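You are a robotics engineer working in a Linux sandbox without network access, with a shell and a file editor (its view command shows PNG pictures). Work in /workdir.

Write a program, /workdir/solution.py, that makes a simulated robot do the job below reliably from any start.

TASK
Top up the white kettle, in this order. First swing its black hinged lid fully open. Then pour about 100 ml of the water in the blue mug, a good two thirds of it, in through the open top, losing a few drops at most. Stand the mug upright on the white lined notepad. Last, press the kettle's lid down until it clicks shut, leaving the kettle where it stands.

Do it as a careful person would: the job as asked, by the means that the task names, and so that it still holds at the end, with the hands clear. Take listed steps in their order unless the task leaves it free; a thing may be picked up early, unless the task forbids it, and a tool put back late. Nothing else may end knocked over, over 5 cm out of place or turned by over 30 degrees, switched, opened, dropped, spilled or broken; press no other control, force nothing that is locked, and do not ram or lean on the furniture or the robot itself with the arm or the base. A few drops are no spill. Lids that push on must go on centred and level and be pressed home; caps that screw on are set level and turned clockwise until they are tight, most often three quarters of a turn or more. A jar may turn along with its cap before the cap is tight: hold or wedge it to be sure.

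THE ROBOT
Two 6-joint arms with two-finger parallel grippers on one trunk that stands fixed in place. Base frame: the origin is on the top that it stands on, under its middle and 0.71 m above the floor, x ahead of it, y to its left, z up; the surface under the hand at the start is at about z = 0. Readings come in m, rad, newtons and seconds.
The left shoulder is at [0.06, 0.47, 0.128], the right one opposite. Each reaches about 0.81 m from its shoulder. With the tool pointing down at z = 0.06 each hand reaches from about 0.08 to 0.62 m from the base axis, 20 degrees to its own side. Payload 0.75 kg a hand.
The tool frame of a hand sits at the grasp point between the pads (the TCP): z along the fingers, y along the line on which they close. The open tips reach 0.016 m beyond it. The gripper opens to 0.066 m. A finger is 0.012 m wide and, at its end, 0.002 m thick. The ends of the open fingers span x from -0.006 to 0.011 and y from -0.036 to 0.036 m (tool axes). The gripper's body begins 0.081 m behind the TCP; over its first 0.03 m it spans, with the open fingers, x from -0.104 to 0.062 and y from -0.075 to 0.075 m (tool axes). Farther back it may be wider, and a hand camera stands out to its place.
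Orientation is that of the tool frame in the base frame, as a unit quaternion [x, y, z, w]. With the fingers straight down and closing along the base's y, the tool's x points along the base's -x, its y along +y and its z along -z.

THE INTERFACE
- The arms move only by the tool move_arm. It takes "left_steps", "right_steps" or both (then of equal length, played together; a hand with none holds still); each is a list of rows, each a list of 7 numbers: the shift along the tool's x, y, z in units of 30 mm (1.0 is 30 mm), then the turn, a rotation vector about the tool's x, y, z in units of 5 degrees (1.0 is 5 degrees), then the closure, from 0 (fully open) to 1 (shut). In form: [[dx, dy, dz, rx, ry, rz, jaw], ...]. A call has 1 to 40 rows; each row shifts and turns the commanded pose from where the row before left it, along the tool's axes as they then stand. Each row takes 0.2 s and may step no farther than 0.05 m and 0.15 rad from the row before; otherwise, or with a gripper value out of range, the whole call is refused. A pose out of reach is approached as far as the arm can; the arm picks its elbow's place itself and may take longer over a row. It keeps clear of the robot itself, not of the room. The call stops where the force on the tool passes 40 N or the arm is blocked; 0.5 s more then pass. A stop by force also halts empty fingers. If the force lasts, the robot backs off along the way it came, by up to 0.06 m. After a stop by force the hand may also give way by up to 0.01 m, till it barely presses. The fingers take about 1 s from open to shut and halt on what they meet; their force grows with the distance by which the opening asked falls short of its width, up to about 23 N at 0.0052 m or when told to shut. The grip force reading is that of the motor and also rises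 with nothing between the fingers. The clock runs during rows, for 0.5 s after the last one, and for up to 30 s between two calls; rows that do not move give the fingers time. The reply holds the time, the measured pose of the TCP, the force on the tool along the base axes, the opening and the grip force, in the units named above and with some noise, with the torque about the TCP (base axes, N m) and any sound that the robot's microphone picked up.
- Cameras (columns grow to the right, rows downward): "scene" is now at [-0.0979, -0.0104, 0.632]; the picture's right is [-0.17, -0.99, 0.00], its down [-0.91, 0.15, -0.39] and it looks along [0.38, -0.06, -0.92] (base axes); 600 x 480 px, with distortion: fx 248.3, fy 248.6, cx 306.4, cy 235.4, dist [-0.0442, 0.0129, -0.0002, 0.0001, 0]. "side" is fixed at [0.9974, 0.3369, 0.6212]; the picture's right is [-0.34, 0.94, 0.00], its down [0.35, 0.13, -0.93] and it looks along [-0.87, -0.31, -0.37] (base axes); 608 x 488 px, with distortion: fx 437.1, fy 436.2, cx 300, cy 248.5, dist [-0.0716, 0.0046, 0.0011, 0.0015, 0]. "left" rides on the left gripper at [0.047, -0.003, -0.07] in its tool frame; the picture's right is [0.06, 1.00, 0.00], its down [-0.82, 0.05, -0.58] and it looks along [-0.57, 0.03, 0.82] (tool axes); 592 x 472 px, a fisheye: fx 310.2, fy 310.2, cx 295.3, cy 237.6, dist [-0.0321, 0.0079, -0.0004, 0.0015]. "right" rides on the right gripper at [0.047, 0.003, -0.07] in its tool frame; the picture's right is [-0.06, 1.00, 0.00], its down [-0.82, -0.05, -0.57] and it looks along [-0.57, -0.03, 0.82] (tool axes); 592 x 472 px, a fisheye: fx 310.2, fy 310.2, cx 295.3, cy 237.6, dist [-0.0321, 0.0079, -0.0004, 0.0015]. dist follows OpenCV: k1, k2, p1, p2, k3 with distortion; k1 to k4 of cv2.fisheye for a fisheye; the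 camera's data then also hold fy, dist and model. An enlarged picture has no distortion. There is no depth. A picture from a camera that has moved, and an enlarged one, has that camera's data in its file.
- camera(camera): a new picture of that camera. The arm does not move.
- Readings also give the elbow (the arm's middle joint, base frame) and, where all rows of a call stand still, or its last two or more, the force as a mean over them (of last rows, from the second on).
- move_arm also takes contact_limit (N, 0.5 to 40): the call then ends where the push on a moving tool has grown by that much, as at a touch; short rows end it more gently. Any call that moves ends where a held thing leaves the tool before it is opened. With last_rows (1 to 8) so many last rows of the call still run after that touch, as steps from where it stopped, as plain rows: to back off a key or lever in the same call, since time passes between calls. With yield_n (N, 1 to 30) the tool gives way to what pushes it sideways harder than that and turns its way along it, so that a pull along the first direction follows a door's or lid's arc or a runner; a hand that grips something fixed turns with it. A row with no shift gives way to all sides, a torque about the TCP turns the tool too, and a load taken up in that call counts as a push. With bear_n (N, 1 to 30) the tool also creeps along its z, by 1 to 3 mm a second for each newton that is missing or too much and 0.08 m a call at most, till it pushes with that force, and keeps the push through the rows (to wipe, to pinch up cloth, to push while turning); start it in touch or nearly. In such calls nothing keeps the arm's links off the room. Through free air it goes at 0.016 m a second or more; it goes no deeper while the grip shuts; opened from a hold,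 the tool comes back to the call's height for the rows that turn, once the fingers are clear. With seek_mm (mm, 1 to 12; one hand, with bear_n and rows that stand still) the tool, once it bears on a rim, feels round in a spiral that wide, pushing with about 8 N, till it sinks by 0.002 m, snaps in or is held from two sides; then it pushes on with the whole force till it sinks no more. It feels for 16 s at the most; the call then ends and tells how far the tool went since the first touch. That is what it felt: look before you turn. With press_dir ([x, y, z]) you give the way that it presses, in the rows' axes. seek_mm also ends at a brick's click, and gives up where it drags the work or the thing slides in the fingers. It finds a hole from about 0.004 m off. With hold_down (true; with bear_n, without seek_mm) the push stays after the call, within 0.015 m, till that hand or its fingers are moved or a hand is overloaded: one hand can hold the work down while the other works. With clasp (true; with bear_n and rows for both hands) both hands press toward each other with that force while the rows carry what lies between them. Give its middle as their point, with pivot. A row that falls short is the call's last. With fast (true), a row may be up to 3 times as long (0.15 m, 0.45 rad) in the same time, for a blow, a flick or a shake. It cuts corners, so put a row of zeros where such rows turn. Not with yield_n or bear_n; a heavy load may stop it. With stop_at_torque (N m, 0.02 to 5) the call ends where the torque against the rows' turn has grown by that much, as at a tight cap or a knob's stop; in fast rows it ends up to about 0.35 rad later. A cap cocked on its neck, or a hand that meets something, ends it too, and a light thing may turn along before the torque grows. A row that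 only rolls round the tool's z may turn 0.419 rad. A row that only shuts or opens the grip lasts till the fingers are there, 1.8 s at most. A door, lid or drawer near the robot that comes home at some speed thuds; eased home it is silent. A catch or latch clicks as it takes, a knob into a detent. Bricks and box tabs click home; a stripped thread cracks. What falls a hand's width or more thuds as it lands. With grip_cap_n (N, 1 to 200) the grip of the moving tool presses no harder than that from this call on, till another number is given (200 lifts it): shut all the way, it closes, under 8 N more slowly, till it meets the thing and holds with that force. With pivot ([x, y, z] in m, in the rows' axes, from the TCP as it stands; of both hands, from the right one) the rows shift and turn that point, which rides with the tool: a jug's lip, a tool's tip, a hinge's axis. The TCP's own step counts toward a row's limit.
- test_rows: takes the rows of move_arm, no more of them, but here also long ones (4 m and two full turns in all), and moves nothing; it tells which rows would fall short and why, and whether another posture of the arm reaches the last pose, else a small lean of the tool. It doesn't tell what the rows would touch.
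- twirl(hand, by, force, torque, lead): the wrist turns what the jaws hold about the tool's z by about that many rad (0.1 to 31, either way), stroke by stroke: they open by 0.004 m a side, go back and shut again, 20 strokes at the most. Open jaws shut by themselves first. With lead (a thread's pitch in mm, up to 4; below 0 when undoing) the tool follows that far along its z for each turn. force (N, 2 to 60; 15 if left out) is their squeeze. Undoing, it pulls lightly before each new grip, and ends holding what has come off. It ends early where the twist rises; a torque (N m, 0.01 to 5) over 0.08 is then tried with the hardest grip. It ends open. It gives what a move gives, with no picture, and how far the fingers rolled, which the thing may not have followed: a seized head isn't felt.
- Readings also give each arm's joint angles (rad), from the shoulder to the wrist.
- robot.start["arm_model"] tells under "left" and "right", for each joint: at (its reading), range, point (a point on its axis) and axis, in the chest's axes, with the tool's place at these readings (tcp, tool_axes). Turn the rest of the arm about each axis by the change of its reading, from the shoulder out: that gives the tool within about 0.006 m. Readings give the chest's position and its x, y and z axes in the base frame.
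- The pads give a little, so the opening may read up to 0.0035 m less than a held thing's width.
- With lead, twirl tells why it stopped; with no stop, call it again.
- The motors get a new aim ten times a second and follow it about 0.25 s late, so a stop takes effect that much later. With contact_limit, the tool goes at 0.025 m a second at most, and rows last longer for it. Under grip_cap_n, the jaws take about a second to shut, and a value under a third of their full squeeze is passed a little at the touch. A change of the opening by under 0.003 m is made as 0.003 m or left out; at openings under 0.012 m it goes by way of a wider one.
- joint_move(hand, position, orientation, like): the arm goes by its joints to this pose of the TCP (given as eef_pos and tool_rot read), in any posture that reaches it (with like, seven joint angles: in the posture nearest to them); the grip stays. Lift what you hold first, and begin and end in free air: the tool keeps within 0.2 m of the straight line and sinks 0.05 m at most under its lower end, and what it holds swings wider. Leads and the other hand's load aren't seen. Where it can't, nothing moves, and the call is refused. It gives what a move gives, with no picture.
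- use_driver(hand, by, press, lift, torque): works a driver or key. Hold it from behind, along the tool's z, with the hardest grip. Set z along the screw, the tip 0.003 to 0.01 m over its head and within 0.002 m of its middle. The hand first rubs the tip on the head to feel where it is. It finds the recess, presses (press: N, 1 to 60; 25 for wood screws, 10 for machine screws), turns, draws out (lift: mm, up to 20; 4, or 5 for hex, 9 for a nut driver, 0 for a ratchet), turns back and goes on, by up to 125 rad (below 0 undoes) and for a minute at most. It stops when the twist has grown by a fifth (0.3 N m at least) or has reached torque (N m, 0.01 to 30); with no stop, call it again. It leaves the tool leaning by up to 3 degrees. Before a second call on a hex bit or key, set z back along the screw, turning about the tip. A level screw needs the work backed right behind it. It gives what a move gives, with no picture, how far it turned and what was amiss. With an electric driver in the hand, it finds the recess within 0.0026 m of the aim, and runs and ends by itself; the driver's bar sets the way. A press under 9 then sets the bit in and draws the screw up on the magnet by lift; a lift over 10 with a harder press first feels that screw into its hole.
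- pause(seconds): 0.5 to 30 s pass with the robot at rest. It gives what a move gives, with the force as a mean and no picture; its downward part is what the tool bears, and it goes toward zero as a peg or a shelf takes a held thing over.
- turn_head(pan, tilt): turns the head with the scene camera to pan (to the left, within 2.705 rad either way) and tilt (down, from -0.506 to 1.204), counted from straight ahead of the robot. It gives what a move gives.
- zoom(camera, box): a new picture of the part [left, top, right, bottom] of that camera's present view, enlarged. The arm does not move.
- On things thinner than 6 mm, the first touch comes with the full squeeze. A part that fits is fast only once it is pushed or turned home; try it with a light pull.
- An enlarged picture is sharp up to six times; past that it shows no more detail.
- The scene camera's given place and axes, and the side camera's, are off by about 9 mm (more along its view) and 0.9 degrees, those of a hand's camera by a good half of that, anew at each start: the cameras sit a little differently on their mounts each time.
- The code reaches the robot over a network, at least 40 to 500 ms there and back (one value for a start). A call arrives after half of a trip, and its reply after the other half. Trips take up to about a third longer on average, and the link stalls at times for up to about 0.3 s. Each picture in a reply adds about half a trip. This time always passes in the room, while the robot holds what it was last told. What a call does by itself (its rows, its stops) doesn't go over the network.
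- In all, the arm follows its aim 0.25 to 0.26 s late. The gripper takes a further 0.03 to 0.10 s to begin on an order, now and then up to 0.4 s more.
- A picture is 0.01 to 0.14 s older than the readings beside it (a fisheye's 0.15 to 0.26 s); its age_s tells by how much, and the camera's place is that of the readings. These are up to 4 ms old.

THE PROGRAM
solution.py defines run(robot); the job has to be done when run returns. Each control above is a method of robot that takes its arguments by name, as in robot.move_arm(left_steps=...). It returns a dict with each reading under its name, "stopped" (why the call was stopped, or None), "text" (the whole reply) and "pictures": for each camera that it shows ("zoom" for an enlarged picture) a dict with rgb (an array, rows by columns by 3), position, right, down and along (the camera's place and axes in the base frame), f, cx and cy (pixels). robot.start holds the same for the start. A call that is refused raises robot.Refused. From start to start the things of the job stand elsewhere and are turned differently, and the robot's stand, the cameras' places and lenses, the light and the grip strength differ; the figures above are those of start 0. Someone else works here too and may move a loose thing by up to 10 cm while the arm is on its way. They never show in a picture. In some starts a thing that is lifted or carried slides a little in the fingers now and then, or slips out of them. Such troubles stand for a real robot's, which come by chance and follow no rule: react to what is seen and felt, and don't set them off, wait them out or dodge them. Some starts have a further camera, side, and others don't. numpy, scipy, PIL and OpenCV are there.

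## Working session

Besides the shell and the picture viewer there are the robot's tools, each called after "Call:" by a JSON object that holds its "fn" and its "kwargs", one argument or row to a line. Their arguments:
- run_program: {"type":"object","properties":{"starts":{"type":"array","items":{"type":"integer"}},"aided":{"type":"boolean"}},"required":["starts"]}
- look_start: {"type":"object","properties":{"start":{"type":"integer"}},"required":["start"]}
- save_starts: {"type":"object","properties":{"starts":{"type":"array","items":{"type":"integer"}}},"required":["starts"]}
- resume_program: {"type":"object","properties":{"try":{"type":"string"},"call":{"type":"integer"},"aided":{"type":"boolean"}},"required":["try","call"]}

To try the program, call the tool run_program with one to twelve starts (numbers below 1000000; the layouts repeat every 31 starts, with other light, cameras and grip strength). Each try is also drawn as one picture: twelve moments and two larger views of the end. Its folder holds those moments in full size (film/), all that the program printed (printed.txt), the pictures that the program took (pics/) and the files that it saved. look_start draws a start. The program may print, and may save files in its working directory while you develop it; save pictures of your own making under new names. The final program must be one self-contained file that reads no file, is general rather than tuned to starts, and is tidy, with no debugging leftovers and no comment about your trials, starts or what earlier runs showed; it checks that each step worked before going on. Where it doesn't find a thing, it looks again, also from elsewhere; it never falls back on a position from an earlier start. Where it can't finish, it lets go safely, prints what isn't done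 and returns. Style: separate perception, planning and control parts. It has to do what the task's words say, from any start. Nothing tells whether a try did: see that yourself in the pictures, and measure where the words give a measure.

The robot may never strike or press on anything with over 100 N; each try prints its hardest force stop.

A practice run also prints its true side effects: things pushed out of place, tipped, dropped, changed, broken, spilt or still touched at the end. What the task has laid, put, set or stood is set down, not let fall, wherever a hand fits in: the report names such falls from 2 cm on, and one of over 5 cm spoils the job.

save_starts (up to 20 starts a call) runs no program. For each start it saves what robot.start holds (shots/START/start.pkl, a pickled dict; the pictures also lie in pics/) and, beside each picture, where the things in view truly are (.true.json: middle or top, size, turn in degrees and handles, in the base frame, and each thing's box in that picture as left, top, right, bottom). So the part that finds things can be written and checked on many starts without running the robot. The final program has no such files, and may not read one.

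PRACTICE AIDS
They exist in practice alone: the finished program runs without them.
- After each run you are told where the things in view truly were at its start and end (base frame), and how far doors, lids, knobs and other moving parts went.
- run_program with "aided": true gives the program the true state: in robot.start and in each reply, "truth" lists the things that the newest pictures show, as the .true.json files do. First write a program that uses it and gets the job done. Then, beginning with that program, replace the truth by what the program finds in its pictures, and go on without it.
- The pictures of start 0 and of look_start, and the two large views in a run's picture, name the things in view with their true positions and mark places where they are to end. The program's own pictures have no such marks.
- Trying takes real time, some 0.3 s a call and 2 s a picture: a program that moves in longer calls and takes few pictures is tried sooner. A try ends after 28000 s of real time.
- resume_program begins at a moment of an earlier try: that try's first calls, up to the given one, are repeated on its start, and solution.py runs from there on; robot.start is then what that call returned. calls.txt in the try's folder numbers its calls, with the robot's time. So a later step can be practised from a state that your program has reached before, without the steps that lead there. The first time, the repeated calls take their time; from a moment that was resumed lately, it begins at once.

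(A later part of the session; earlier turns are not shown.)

```bash
cd /workdir; cat src/d_survey.py src/d_water.py src/e_room.py
```

```text
# =====================================================================================
# Perception: the survey, a Kalman filter over the robot's own errors and the things' places
# =====================================================================================

MIDDLE = {"kettle": 0.17 * Z, "mug": 0.07 * Z, "pad": 0.01 * Z}  # of what pictures show of each thing


def spread_of(metres, degrees):
    return np.r_[np.broadcast_to(metres, 3), np.broadcast_to(degrees, 3) * DEG]


def on_table(metres, degrees):
    """The doubt about a thing that stands upright at a known height."""
    return spread_of([metres, metres, 0], [0, 0, degrees])


class Survey:
    """The joints read with offsets, and the arms' stands and the cameras sit a little off.

    Every fitted outline tells something about these errors as well as about the thing."""

    def __init__(self, start):
        self.slots, self.anchors = {}, {}
        self.state, self.jitter, self.doubt = np.zeros(0), np.zeros(0), np.zeros((0, 0))
        self.read, self.gap, self.mounts = {}, {}, {}
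        self.holder, self.lid = None, 0.0
        self.take_readings(start)
        self.forget("scene", spread_of([0.007, 0.007, 0.012], 0.7), spread_of(0.0005, 0.05))
        for hand in HANDS:
            self.forget((hand, "joints"), np.array([1.2, 0.5, 0.5, 2.5, 2.5, 2.5]) * DEG, np.repeat([0.1, 0.15], 3) * DEG)
            self.forget((hand, "stand"), [0.01, 0.01, 0.001], np.full(3, 0.0002))
            self.forget((hand, "mount"), spread_of(0.005, 0.45), spread_of(0.0003, 0.1))
            self.mounts[hand] = inverse(tool_at(SHOULDER[hand], self.read[hand])) @ View(start["pictures"][hand]).pose

    def take_readings(self, reply):
        for hand in HANDS:
            tool = pose(reply[hand + "_eef_pos"], Rotation.from_quat(reply[hand + "_tool_rot"]).as_rotvec())
            self.read[hand], self.gap[hand] = joints_for(SHOULDER[hand], tool), reply[hand + "_finger_gap"]

    def forget(self, name, spread, jitter):
        """Starts a block of the state afresh. Jitter is the part that differs from picture to picture."""
        if name not in self.slots:
            size = len(spread)
            self.slots[name] = slice(len(self.state), len(self.state) + size)
            self.state, self.jitter, self.doubt = (np.pad(a, (0, size)) for a in (self.state, self.jitter, self.doubt))
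        slot = self.slots[name]
        self.state[slot], self.jitter[slot], self.doubt[slot], self.doubt[:, slot] = 0, jitter, 0, 0
        self.loosen(name, spread)

    def loosen(self, name, spread):
        self.doubt[self.slots[name], self.slots[name]] += np.diag(np.square(spread))

    def put(self, name, anchor, spread):
        """Supposes a thing at this pose: in the base frame or, for the held mug, in the tool's."""
        self.anchors[name] = anchor
        self.forget(name, spread, spread_of(0.0005, 0.4))

    def part(self, name, state=None):
        return (self.state if state is None else state)[..., self.slots[name]]

    def shoulder(self, hand, state=None):
        return SHOULDER[hand] + self.part((hand, "stand"), state)

    def joints(self, hand):
        return self.read[hand] + self.part((hand, "joints"))

    def tool(self, hand, state=None, read=None):
        read = self.read[hand] if read is None else read
        return tool_at(self.shoulder(hand, state), read + self.part((hand, "joints"), state))

    def mount(self, hand, state=None):
        return self.mounts[hand] @ stepped(self.part((hand, "mount"), state))

    def place(self, name, state=None):
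        own = self.anchors[name] @ pose(MIDDLE[name]) @ stepped(self.part(name, state)) @ pose(-MIDDLE[name])
        return self.tool(self.holder, state) @ own if name == "mug" and self.holder else own

    def grip(self):
        """The pose of the tool in the frame of the mug that it holds."""
        return inverse(self.place("mug")) @ self.tool(self.holder)

    def take_mug(self, hand):
        self.put("mug", inverse(self.tool(hand)) @ self.place("mug"), spread_of(0.003, 3))
        self.holder = hand

    def leave_mug(self, height):
        self.put("mug", standing(self.place("mug"), height), on_table(0.006, 4))
        self.holder = None

    def shape(self, name):
        return {"kettle": kettle_shape(self.lid), "mug": mug_shape, "pad": pad_shape}[name]

    def view(self, camera, picture):
        """Wraps a picture; its camera's pose becomes a function of the state."""
        view = View(picture)
        given, view.name = view.pose, camera
        if camera == "scene":
            view.camera = lambda state: given @ stepped(self.part("scene", state))
        else:
            self.read[camera] = read = joints_for(SHOULDER[camera], given @ inverse(self.mounts[camera]))
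            view.camera = lambda state: self.tool(camera, state, read) @ self.mount(camera, state)
        view.pose = view.camera(self.state)
        return view

    def mask(self, view, name):
        """Marks what stands between the camera and the named thing."""
        view.pose = view.camera(self.state)
        view.uncover()
        for hand in HANDS:
            if view.name == hand:
                for finger in mirrored(FINGER_HULL, self.gap[hand]):
                    view.hide(carry(self.tool(hand), finger))
            elif view.name == "scene":
                view.hide_balls(arm_balls(self.shoulder(hand), self.joints(hand), finger_balls(self.gap[hand])))
        away = {other: np.linalg.norm(carry(self.place(other), MIDDLE[other]) - view.eye) for other in self.anchors}
        for other, hulls in (("mug", MUG_HULLS), ("kettle", kettle_hulls(self.lid))):
            in_front = name in ("pad", "table") or away.get(other, 0) < away.get(name, 0) or (other == "mug" and self.holder)
            if other in away and other != name and in_front:
                for hull in hulls:
                    view.hide(carry(self.place(other), hull))

    def fit(self, view, shape, place):
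        """Fits a shape whose pose is a function of the state. Returns the fit and a call that adopts it."""
        view.pose = view.camera(self.state)
        guess, trials = place(self.state), self.state + 1e-5 * np.eye(len(self.state))
        slope = difference(guess, view.pose @ inverse(view.camera(trials)) @ place(trials)).T / 1e-5
        doubt = slope @ (self.doubt + np.diag(self.jitter**2)) @ slope.T
        fit = fit_shape(view, shape, guess, doubt)

        def adopt():
            gain = self.doubt @ slope.T @ np.linalg.inv(doubt)
            self.state = self.state + gain @ difference(guess, fit.pose)
            self.doubt = self.doubt - gain @ (doubt - fit.doubt) @ gain.T
            view.pose = view.camera(self.state)

        return fit, adopt

    def observe_fingers(self, view):
        """Learns where a hand's camera sits from the outline of its own fingers."""
        fit, adopt = self.fit(view, finger_shape(self.gap[view.name]), lambda state: self.tool(view.name, state))
        if fit.good:
            adopt()

    def observe(self, view, name):
        """Learns from a picture of a thing. Tells whether the thing is about where it was supposed."""
        self.mask(view, name)
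        self.last, adopt = self.fit(view, self.shape(name), lambda state: self.place(name, state))
        if self.last.good:
            adopt()
        return self.last.good

    def observe_loosely(self, view, name):
        """The same for a thing that may have been nudged."""
        before = self.snapshot()
        self.loosen(name, on_table(0.008, 5))
        if not self.observe(view, name):
            self.restore(before)
            return False
        return True

    def find(self, view, name, spots, lids=None):
        """Seeks a standing thing on these spots, however it is turned. Tells whether it is there."""
        before, best = self.snapshot(), (0.0, None, None)
        self.anchors.pop(name, None)
        self.mask(view, name)
        for self.lid in lids or [self.lid]:
            for place in likely_places(view, self.shape(name), spots):
                self.put(name, place, on_table(0.015, 9))
                fit, _ = self.fit(view, self.shape(name), lambda state: self.place(name, state))
                score = fit.good * contrast(view, edges_for(view, self.shape(name), fit.pose), fit.pose, 0.003)
                if score > best[0]:
                    best = (score, standing(fit.pose, place[2, 3]), self.lid)
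        if best[1] is not None:
            self.lid = best[2]
            self.put(name, best[1], on_table(0.03, 9))
            if self.observe(view, name):
                return True
        self.restore(before)
        return False

    def snapshot(self):
        return {key: copy.copy(value) for key, value in vars(self).items()}

    def restore(self, snapshot):
        vars(self).update(snapshot)


# =====================================================================================
# Perception: the water in the mug, the lid's angle and bare spots on the table
# =====================================================================================

MUG_FLOOR = 0.007


def bore(height):
    """The mug's inner radius."""
    return 0.0328 + 0.022 * height


def water_below(level, tilt=0.0):
    """The ml under a plane that meets the mug's wall at this level on the side that it tilts to."""
    heights = np.linspace(MUG_FLOOR, level, 200)
    radius = bore(heights)
    chord = np.clip((bore(level) - (level - heights) / np.tan(tilt + 1e-9)) / radius, -1, 1)
    return 1e6 * (level - MUG_FLOOR) * np.mean(radius**2 * (np.arccos(chord) - chord * np.sqrt(1 - chord**2)))


def tilt_holding(ml):
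    """The tilt at which the mug holds just this much."""
    tilts = np.linspace(88, 20, 69) * DEG
    return np.interp(ml, [water_below(MUG_HEIGHT, tilt) for tilt in tilts], tilts)


def water_seen(view, mug):
    """The ml in a nearly upright mug, or None. Its inner wall looks bluer under the waterline."""
    eye, up = carry(inverse(mug), view.eye), mug[2, :3]
    out = heading(bearing(eye) + np.pi + np.linspace(-1.2, 1.2, 90))
    levels = np.arange(MUG_FLOOR, 0.072, 0.00025)[:, None]
    heights = levels - bore(levels) * (out @ up) / up[2]
    wall = bore(heights)[..., None] * out + heights[..., None] * Z
    pixels = view.project(carry(mug, wall))
    through = wall + (eye - wall) * ((MUG_HEIGHT - heights) / (eye[2] - heights))[..., None]
    shown = view.shows(pixels) & (radius_of(through) < 0.033)
    blue, reach = uniform_filter1d(sample(view.channels[BLUE], pixels), 8, axis=0), 6
    both = shown[: -2 * reach] & shown[2 * reach:]
    steps = (np.clip(blue[: -2 * reach] - blue[2 * reach:], -1, 1) * both).sum(1) / (both.sum(1) + 3)
    best = np.argmax(steps)
    if steps[best] < 0.08:
        return None
    weights = np.maximum(steps - 0.6 * steps[best], 0) * (np.abs(np.arange(len(steps)) - best) < 2 * reach)
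    return water_below(np.average(levels[reach:-reach, 0], weights=weights))


def lid_angle_seen(view, kettle):
    angles = np.arange(0, 88, 2) * DEG
    shapes = [edges_for(view, kettle_shape(angle, body=False), kettle) for angle in angles]
    return angles[np.argmax([contrast(view, edges, kettle, 0.002) * np.sqrt(len(edges.point)) for edges in shapes])]


def clutter_on(view, spots):
    """How uneven the table looks round each spot; what is hidden counts as rather uneven."""
    patch = np.concatenate([radius * heading(all_round(24)) for radius in (0.015, 0.03, 0.045, 0.06)])
    pixels = view.project(spots[:, None] + patch)
    shown, uneven = view.shows(pixels), 0.0
    for image in view.channels:
        values = sample(image, pixels)
        uneven = uneven + np.maximum(values - np.median(values[shown]), 0)
    return np.sort(np.where(shown, uneven, 1.0), 1)[:, -6:].mean(1)


# =====================================================================================
# Planning: the room's obstacles, and routes between them
# =====================================================================================

CLUTTER_TOP = 0.075  # small things on the table are lower than this


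class Room:
    """What an arm has to keep clear of. A thing that is None is left out."""

    def __init__(self, kettle=None, lid=None, mug=None, other=None, floor=CLUTTER_TOP):
        self.kettle, self.lid, self.mug, self.other, self.floor = kettle, lid, mug, other, floor

    def but(self, **changes):
        return Room(**{**vars(self), **changes})

    def gaps(self, p):
        """The signed distances of points from the nearest obstacle."""
        found = [from_robot(p), corner(0.68 - p[..., 0], p[..., 2] - 0.24)]
        if self.floor is not None:
            found.append(p[..., 2] - self.floor)
        if self.kettle is not None:
            local = carry(inverse(self.kettle), p)
            found += [from_kettle_body(local), from_kettle_handle(local)]
            if self.lid is not None:
                found.append(from_lid(carry(inverse(lid_at(self.lid)), local)))
        if self.mug is not None:
            found.append(from_mug(carry(inverse(self.mug), p)))
        if self.other is not None:
            found += [from_rod(p, a, b) - radius for a, b, radius in self.other]
        return np.min(found, 0)

    def clearance(self, spheres):
        return (self.gaps(spheres[..., :3]) - spheres[..., 3]).min(-1)


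def rods_of(shoulder, joints):
    """A coarse hull of an arm at rest."""
    upper, fore, tool = links(shoulder, joints)
    return [(fore[:3, 3], carry(tool, -HAND * Z), 0.05), (carry(tool, -0.14 * Z), carry(tool, -0.08 * Z), 0.125)]


def between(waypoints, count):
    """Evenly spaced steps along each leg of paths (the last axis but one)."""
    share = np.linspace(0, 1, count + 1)[1:, None]
    legs = waypoints[..., :-1, None, :] + share * np.diff(waypoints, axis=-2)[..., None, :]
    return np.concatenate([waypoints[..., :1, :], legs.reshape(legs.shape[:-3] + (-1, legs.shape[-1]))], -2)


def plan_route(shoulder, start, goal, room, tool_balls, max_tilt=np.pi):
    """Joint waypoints from start to goal that keep well clear of the room, or None.

    Near its ends a route may be as tight as they are. max_tilt bounds the tool's angle from plumb."""
    rng = np.random.default_rng(0)
    ends = np.array([start, goal])
    tight = np.minimum(room.clearance(arm_balls(shoulder, ends, tool_balls)) - 0.004, 0.035)
    least_freedom = min(0.0, freedom(ends).min() - 0.02)
    max_tilt = max(max_tilt, np.pi - tilt_of(tool_at(shoulder, ends)).min() + 0.02)

    def passable(routes, count):
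        joints = between(routes, count)
        tool = tool_at(shoulder, joints)
        away = np.linalg.norm(tool[..., None, :3, 3] - tool_at(shoulder, ends)[:, :3, 3], axis=-1)
        needed = np.minimum((tight + 0.2 * away).min(-1), 0.035)
        clear = room.clearance(arm_balls(shoulder, joints, tool_balls)) >= needed
        return (clear & (freedom(joints) >= least_freedom) & (np.pi - tilt_of(tool) <= max_tilt)).all(-1)

    if passable(ends, 40):
        return ends
    for vias in (1, 2, 2, 3, 3, 3):
        share = np.sort(rng.uniform(-0.3, 1.3, (200, vias, 1)).clip(0, 1), 1)
        tools = tool_at(shoulder, start + share * (goal - start))
        shifts = rng.normal(size=(200, vias, 3)) * 0.07 + 0.06 * Z + 0.15 * (shoulder - tools[..., :3, 3]) * [1, 1, 0]
        routes = np.concatenate([np.tile(start, (200, 1, 1)), joints_for(shoulder, pose(shifts) @ tools), np.tile(goal, (200, 1, 1))], 1)
        routes = routes[passable(routes, 6)]
        lengths = np.linalg.norm(np.diff(routes, axis=1) * [1, 1, 1, 0.4, 0.4, 0.3], axis=-1).sum(1)
        for route in routes[np.argsort(lengths)[:20]]:
            if passable(route, 30):
                return route
    return None
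```

```bash
cd /workdir; cat src/f_plans.py src/g_control.py
```

```text
# =====================================================================================
# Planning: where to look from, how to swing the lid, and how to hold, tip and stand the mug
# =====================================================================================

PLUMB = spin(Y, np.pi)  # turns a frame's z downward
AJAR = 0.04  # the fingers' gap on the way to a grip
KNOB_CONTACT = np.array([0.0045, 0, 0.009])  # where the pads meet the knob, in the tool's frame
STAND_OFF = 0.07
LIFT = 0.11
LOOK_AXIS = unit(np.array([0, -0.3, 1]))  # a hand camera's line of sight that passes over its fingers


def backed_off(tool, way=STAND_OFF):
    return tool @ pose(-np.asarray(way)[..., None] * Z)


def merit(value, least, ample):
    """1 for an ample margin, falling to 0 at the least one; under that, minus infinity."""
    return np.where(value >= least, np.sqrt(np.clip((value - least) / (ample - least), 0, 1)), -np.inf)


def combinations(*choices):
    return np.array([grid.ravel() for grid in np.meshgrid(*choices, indexing="ij")])


def spots_round(centre, radius, step=0.015):
    line = np.arange(-(radius // step), radius // step + 1) * step
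    offsets = combinations(line, line, [0]).T
    return centre + offsets[radius_of(offsets) <= radius]


def path_merit(shoulder, tools, room, fingers, finger_room=None):
    """Rates paths of tool poses (the last stacking axis) for the joints' freedom and the arm's clearance."""
    joints = joints_along(shoulder, tools)
    score = merit(freedom(joints).min(-1), 0.02, 0.3)
    able = np.isfinite(score)
    score[able] += merit(room.clearance(arm_balls(shoulder, joints[able], fingers[:0])).min(-1), 0.012, 0.03)
    score[able] += 0.3 * merit((finger_room or room).clearance(carry_balls(tools[able], fingers)).min(-1), 0.002, 0.012)
    return score


def vantage(shoulder, mount, target, posture, room, shun=()):
    """Joints near a posture from which the hand's camera has a good view of a point, or None.

    shun lists earlier vantages: a wrist bent otherwise tells more about the joints' offsets."""
    rng = np.random.default_rng(len(shun))
    joints = posture + rng.normal(size=(60000, 6)) * [0.25, 0.35, 0.45, 0.6, 0.6, 1.3]
    joints = joints[freedom(joints) > 0.1]
    cameras = tool_at(shoulder, joints) @ mount
    local = carry(inverse(cameras), target)
    away = np.linalg.norm(local, axis=1)
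    good = (away > 0.19) & (away < 0.3) & (unit(local) @ LOOK_AXIS > 0.96) & (cameras[:, 2, 3] - target[2] > 0.6 * away)
    joints = joints[good][room.clearance(arm_balls(shoulder, joints[good], finger_balls(OPEN))) > 0.05]
    if not len(joints):
        return None
    cost = np.linalg.norm((joints - posture) * [1, 1, 1, 0.7, 0.7, 0.3], axis=1)
    for other in shun:
        cost -= 1.5 * np.minimum(np.linalg.norm((joints - other)[:, 3:] * [1, 1, 0.5], axis=1), 1.0)
    return joints[np.argmin(cost)]


class Swing:
    """A way to hold the lid's knob: a bearing round it, and the tool's lean with the lid shut and open."""

    def __init__(self, turn, shut_lean, open_lean):
        self.turn, self.shut_lean, self.open_lean = turn, shut_lean, open_lean

    def tool(self, kettle, angle):
        lean = self.shut_lean + (self.open_lean - self.shut_lean) * angle / LID_OPEN
        return kettle @ lid_at(angle) @ pose(KNOB) @ spin(Z, self.turn) @ spin(Y, lean) @ PLUMB @ pose(-KNOB_CONTACT)


def plan_swing(shoulder, room):
    """The score of one arm's best swing of the lid, and that swing."""
    leans = np.arange(-90, 91, 10) * DEG
    choices = combinations(all_round(24), leans, leans)
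    turn, shut, opened = choices = choices[:, np.abs(choices[1] - choices[2]) < 51 * DEG]
    angles = np.array([0, 0, 0.25, 0.5, 0.75, 1, 1]) * LID_OPEN
    tools = backed_off(Swing(*choices[..., None]).tool(room.kettle, angles), np.array([1, 0, 0, 0, 0, 0, 1]) * STAND_OFF)
    score = path_merit(shoulder, tools, room.but(lid=angles), finger_balls(AJAR))
    score -= 0.3 * np.abs(opened - shut) + 0.4 * np.maximum(np.abs(opened), np.abs(shut)) ** 2 + 0.2 * np.abs(np.sin(turn))
    best = np.argmax(score)
    return score[best], Swing(*choices[:, best])


def rim_grip(side, flip):
    """The tool's pose, in the mug's frame, that pinches its wall from above at this bearing."""
    return spin(Z, side) @ pose([0.0365, 0, MUG_HEIGHT - 0.033]) @ spin(Z, flip * np.pi / 2) @ PLUMB @ pose([-0.005, 0, -0.016])


GRIPS = rim_grip(*combinations(np.arange(50, 311, 20) * DEG, [1, -1]))  # all clear of the handle


def held_balls(grip):
    return np.r_[finger_balls(0.004), carry_balls(inverse(grip), np.r_[MUG_BALLS, MUG_HANDLE_BALLS])]


def standing_merit(shoulder, mugs, grips, room):
    """Rates grips for taking or leaving a mug that stands at a pose; both may be stacks."""
    tools = pose(np.array([0, 0.05, LIFT])[:, None] * Z) @ (mugs @ grips)[..., None, :, :]
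    room = room.but(mug=None)
    score = path_merit(shoulder, tools, room, finger_balls(AJAR), room.but(floor=None))
    return score + merit(room.but(floor=None).clearance(carry_balls(mugs, np.r_[MUG_BALLS, MUG_HANDLE_BALLS])), -1, 0.03)


def free_stands(spots, room, margin):
    """The mug's poses on these spots, turned every way, that leave a margin round it."""
    mugs = pose(spots[:, None], all_round(18)[:, None] * Z).reshape(-1, 4, 4)
    return mugs[room.but(mug=None, floor=None).clearance(carry_balls(mugs, np.r_[MUG_BALLS, MUG_HANDLE_BALLS])) > margin]


class Pour:
    """A way to tip the mug: over which bearing of its rim, and toward which bearing of the kettle.

    The lip stays short of the mouth's middle, and aside from the standing lid."""

    def __init__(self, lip, way, short, aside):
        self.lip, self.way, self.short, self.aside = lip, way, np.asarray(short), np.asarray(aside)

    def mug(self, kettle, tilt):
        """The mug's pose at a tilt, with its wall just clear of the kettle's rim."""
        height = np.minimum(0.018 / np.sin(tilt) + (0.058 - self.short) / np.tan(tilt), MUG_HEIGHT * np.cos(tilt) + 0.018)
        lip = (KETTLE_HEIGHT + height)[..., None] * Z - self.short[..., None] * heading(self.way) - self.aside[..., None] * X
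        upright = pose([-MUG_RADIUS, 0, -MUG_HEIGHT]) @ spin(Z, -self.lip)
        return kettle @ pose(lip) @ spin(Z, self.way) @ spin(Y, tilt) @ upright


def plan_pour(shoulder, grip, room, first_tilt):
    """The score of the best pour with this grip, and that pour. The lip lies well away from the fingers."""
    ways = np.r_[np.arange(70, 111, 10), np.arange(250, 291, 10)] * DEG
    askew, way, short, aside = combinations(np.arange(-90, 91, 15) * DEG, ways, [0.012, 0, -0.01], [0.012, 0.02])
    choices = np.array([bearing(grip[:3, 3]) + np.pi + askew, way, short, aside])
    mugs = Pour(*choices[..., None]).mug(room.kettle, np.linspace(first_tilt, 78 * DEG, 4))
    room = room.but(mug=None)
    score = path_merit(shoulder, mugs @ grip, room, finger_balls(0.004))
    able = np.isfinite(score)
    score[able] += merit(room.clearance(carry_balls(mugs[able], MUG_BALLS)).min(-1), 0.008, 0.018)
    score[able] += 0.5 * merit(room.clearance(carry_balls(mugs[able], MUG_HANDLE_BALLS)).min(-1), 0.012, 0.03)
    landing = (0.008 - short[:, None]) * heading(way) - aside[:, None] * X
    score += 0.5 * np.cos(askew) - 30 * radius_of(landing)
    best = np.argmax(score)
    return score[best], Pour(*choices[:, best])


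def plan_entry(shoulder, tool, room, tool_balls):
    """Joints a little off a tight pose, with more room round them, from which it is reached in a line."""
    shifts = combinations(*[np.linspace(-0.045, 0.045, 7)] * 2, [0, 0.015, 0.03]).T
    joints = joints_along(shoulder, pose(np.linspace(0, 1, 5)[:, None] * shifts[:, None]) @ tool)
    clear = room.clearance(arm_balls(shoulder, joints, tool_balls))
    sound = (clear.min(1) > clear[:, 0] - 0.002) & (freedom(joints).min(1) >= np.minimum(freedom(joints[:, 0]), 0.08))
    return joints[np.argmax(np.where(sound, np.minimum(clear[:, -1], 0.04) - 0.15 * np.linalg.norm(shifts, axis=1), -1)), -1]


# =====================================================================================
# Control: the arms and the cameras
# =====================================================================================

REST = np.array([0, -0.335, 1.587, 0, 1.9, 0])
FRICTION = np.array([0.2, 0.55, 0.3, 0.2, 0.2, 0.2]) * DEG  # by which each joint trails its aim
SAG = np.array([0, 2.5, 1.0, 3.0, 3.5, 0]) * DEG  # for each metre of the load's lever
BRISK, CARRYING, SLOW, CREEPING = (0.03, 0.12), (0.016, 0.07), (0.01, 0.05), (0.004, 0.025)  # m and rad a row


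class Hitch(Exception):
    """A step has gone otherwise than planned."""


class Arm:
    """Moves one arm along paths of its true joint angles, making up for friction and sag."""

    def __init__(self, robot, survey, hand):
        self.robot, self.survey, self.hand = robot, survey, hand
        self.gap, self.clicks = OPEN, 0
        self.take_over()

    shoulder = property(lambda self: self.survey.shoulder(self.hand))
    joints = property(lambda self: self.survey.joints(self.hand))
    tool = property(lambda self: self.survey.tool(self.hand))
    holds_mug = property(lambda self: self.survey.holder == self.hand)

    def take_over(self):
        """Starts afresh from where the arm is; so does the robot after a stop."""
        self.aim = tool_at(SHOULDER[self.hand], self.survey.read[self.hand])
        self.push, self.trim = np.zeros(6), np.zeros(6)

    def tool_balls(self):
        return held_balls(self.survey.grip()) if self.holds_mug else finger_balls(self.gap)

    def send(self, rows, **options):
        rows = np.c_[rows, np.full(len(rows), 1 - self.gap / OPEN)]
        for first in range(0, len(rows), 40):
            reply = self.robot.move_arm(**{self.hand + "_steps": rows[first:first + 40].tolist()}, **options)
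            self.survey.take_readings(reply)
            self.clicks += any(line.startswith("heard") and "click" in line for line in reply["text"].splitlines())
            if reply["stopped"]:
                self.take_over()
                raise Hitch(f"the {self.hand} arm was stopped: {reply['stopped']}")

    def aims_for(self, joints):
        pushes = []
        for change in np.diff(joints, axis=0, prepend=joints[:1]):
            self.push = np.clip(self.push + change / (0.1 * DEG), -1, 1)
            pushes.append(self.push)
        load = Z * (0.03 if self.holds_mug else -0.1)
        heights = carry(tool_at(self.shoulder, joints[:, None] + 1e-4 * np.eye(7, 6)), load)[..., 2]
        lever = (heights[:, :6] - heights[:, 6:]) / 1e-4
        return joints - self.survey.part((self.hand, "joints")) + FRICTION * pushes + SAG * lever

    def move(self, waypoints, pace, touching=False):
        """Goes through joint waypoints. In free air, what it misses by is made up for in the next move."""
        joints = between(np.r_[[self.joints], np.reshape(waypoints, (-1, 6))], 20)
        goal = tool_at(SHOULDER[self.hand], joints[-1] - self.survey.part((self.hand, "joints")))
        aims = tool_at(SHOULDER[self.hand], self.aims_for(joints))
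        if distance(aims[0], aims[-1])[0] > 0.15 and not touching:
            self.trim *= 0.5
        aims = np.r_[[self.aim], pose(aims[:, :3, 3] + self.trim[:3], self.trim[3:]) @ pose(-aims[:, :3, 3]) @ aims]
        aims = paced(aims, pace)
        steps = inverse(aims[:-1]) @ aims[1:]
        self.aim = aims[-1]
        self.send(np.r_[np.c_[steps[:, :3, 3] / 0.03, turn_of(steps) / (5 * DEG)], np.zeros((1, 6))])
        miss = difference(tool_at(SHOULDER[self.hand], self.survey.read[self.hand]), goal)
        if np.linalg.norm(miss[:3]) > 0.04 or np.linalg.norm(miss[3:]) > 0.2:
            self.take_over()
            raise Hitch(f"the {self.hand} arm did not get where it was sent")
        if not touching:
            self.trim = np.clip(self.trim + miss, -spread_of(0.015, 3), spread_of(0.015, 3))

    def follow(self, tools, pace, touching=False):
        """Goes through tool poses that lie close together."""
        joints = np.unwrap(np.r_[[self.joints], joints_for(self.shoulder, np.reshape(tools, (-1, 4, 4)))], axis=0)[1:]
        if freedom(joints).min() < min(-0.15, freedom(self.joints)):
            raise Hitch(f"the way is out of the {self.hand} arm's reach")
        self.move(joints, pace, touching)

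    def slide(self, tool, pace, touching=False):
        """Goes to a tool pose in a straight line."""
        self.follow(nudged(self.tool, np.linspace(0, 1, 7)[1:, None] * difference(self.tool, tool)), pace, touching)

    def settle(self, tool, within=0.0015):
        for _ in range(4):
            apart, turned = distance(self.tool, tool)
            if apart < within and turned < 0.5 * DEG:
                return
            self.follow(tool, SLOW)

    def travel(self, joints, room):
        """Goes to a posture by a route round the obstacles, keeping a held mug nearly upright."""
        pace, tilt = (CARRYING, 30 * DEG) if self.holds_mug else (BRISK, np.pi)
        route = plan_route(self.shoulder, self.joints, joints, room, self.tool_balls(), tilt)
        if route is None:
            raise Hitch(f"the {self.hand} arm has no free route")
        self.move(route[1:], pace)

    def set_fingers(self, gap, force=200):
        """Opens or shuts the fingers, and returns the gap at which they stop."""
        self.gap = gap
        self.send(np.zeros((3, 6)), grip_cap_n=force)
        return self.survey.gap[self.hand]


def paced(poses, pace):
    """Evenly spaced poses along a dense path, none farther from the last than a row of this pace."""
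    steps = difference(poses[:-1], poses[1:])
    lengths = np.maximum(np.linalg.norm(steps[:, :3], axis=1) / pace[0], np.linalg.norm(steps[:, 3:], axis=1) / pace[1])
    marks = np.r_[0, np.cumsum(lengths + 1e-9)]
    places = np.interp(np.linspace(0, marks[-1], int(marks[-1]) + 2), marks, np.arange(len(poses)))
    legs = np.minimum(places.astype(int), len(steps) - 1)
    return np.array([nudged(poses[leg], (place - leg) * steps[leg]) for leg, place in zip(legs, places)])


class Eyes:
    """Takes pictures and wraps them for the survey."""

    def __init__(self, robot, survey):
        self.robot, self.survey = robot, survey
        self.lens = survey.view("scene", robot.start["pictures"]["scene"])

    def look(self, camera):
        view = self.survey.view(camera, self.robot.camera(camera=camera)["pictures"][camera])
        if camera == "scene":
            self.lens = view
        return view

    def turn_head(self, pan, tilt):
        self.robot.turn_head(pan=pan, tilt=tilt)
        return self.look("scene")

    def close_up(self, name):
        """An enlarged picture of a thing from the scene camera."""
        self.lens.pose = self.lens.camera(self.survey.state)
        middle = carry(self.survey.place(name), MIDDLE[name] * 0.8)
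        half = self.lens.focal[0] * (0.1 if name == "mug" else 0.19) / np.linalg.norm(middle - self.lens.eye) + 15
        centre = np.clip(self.lens.project(middle), half, self.lens.size - 1 - half)
        reply = self.robot.zoom(camera="scene", box=np.r_[centre - half, centre + half].round(1).tolist())
        return self.survey.view("scene", reply["pictures"]["zoom"])
```

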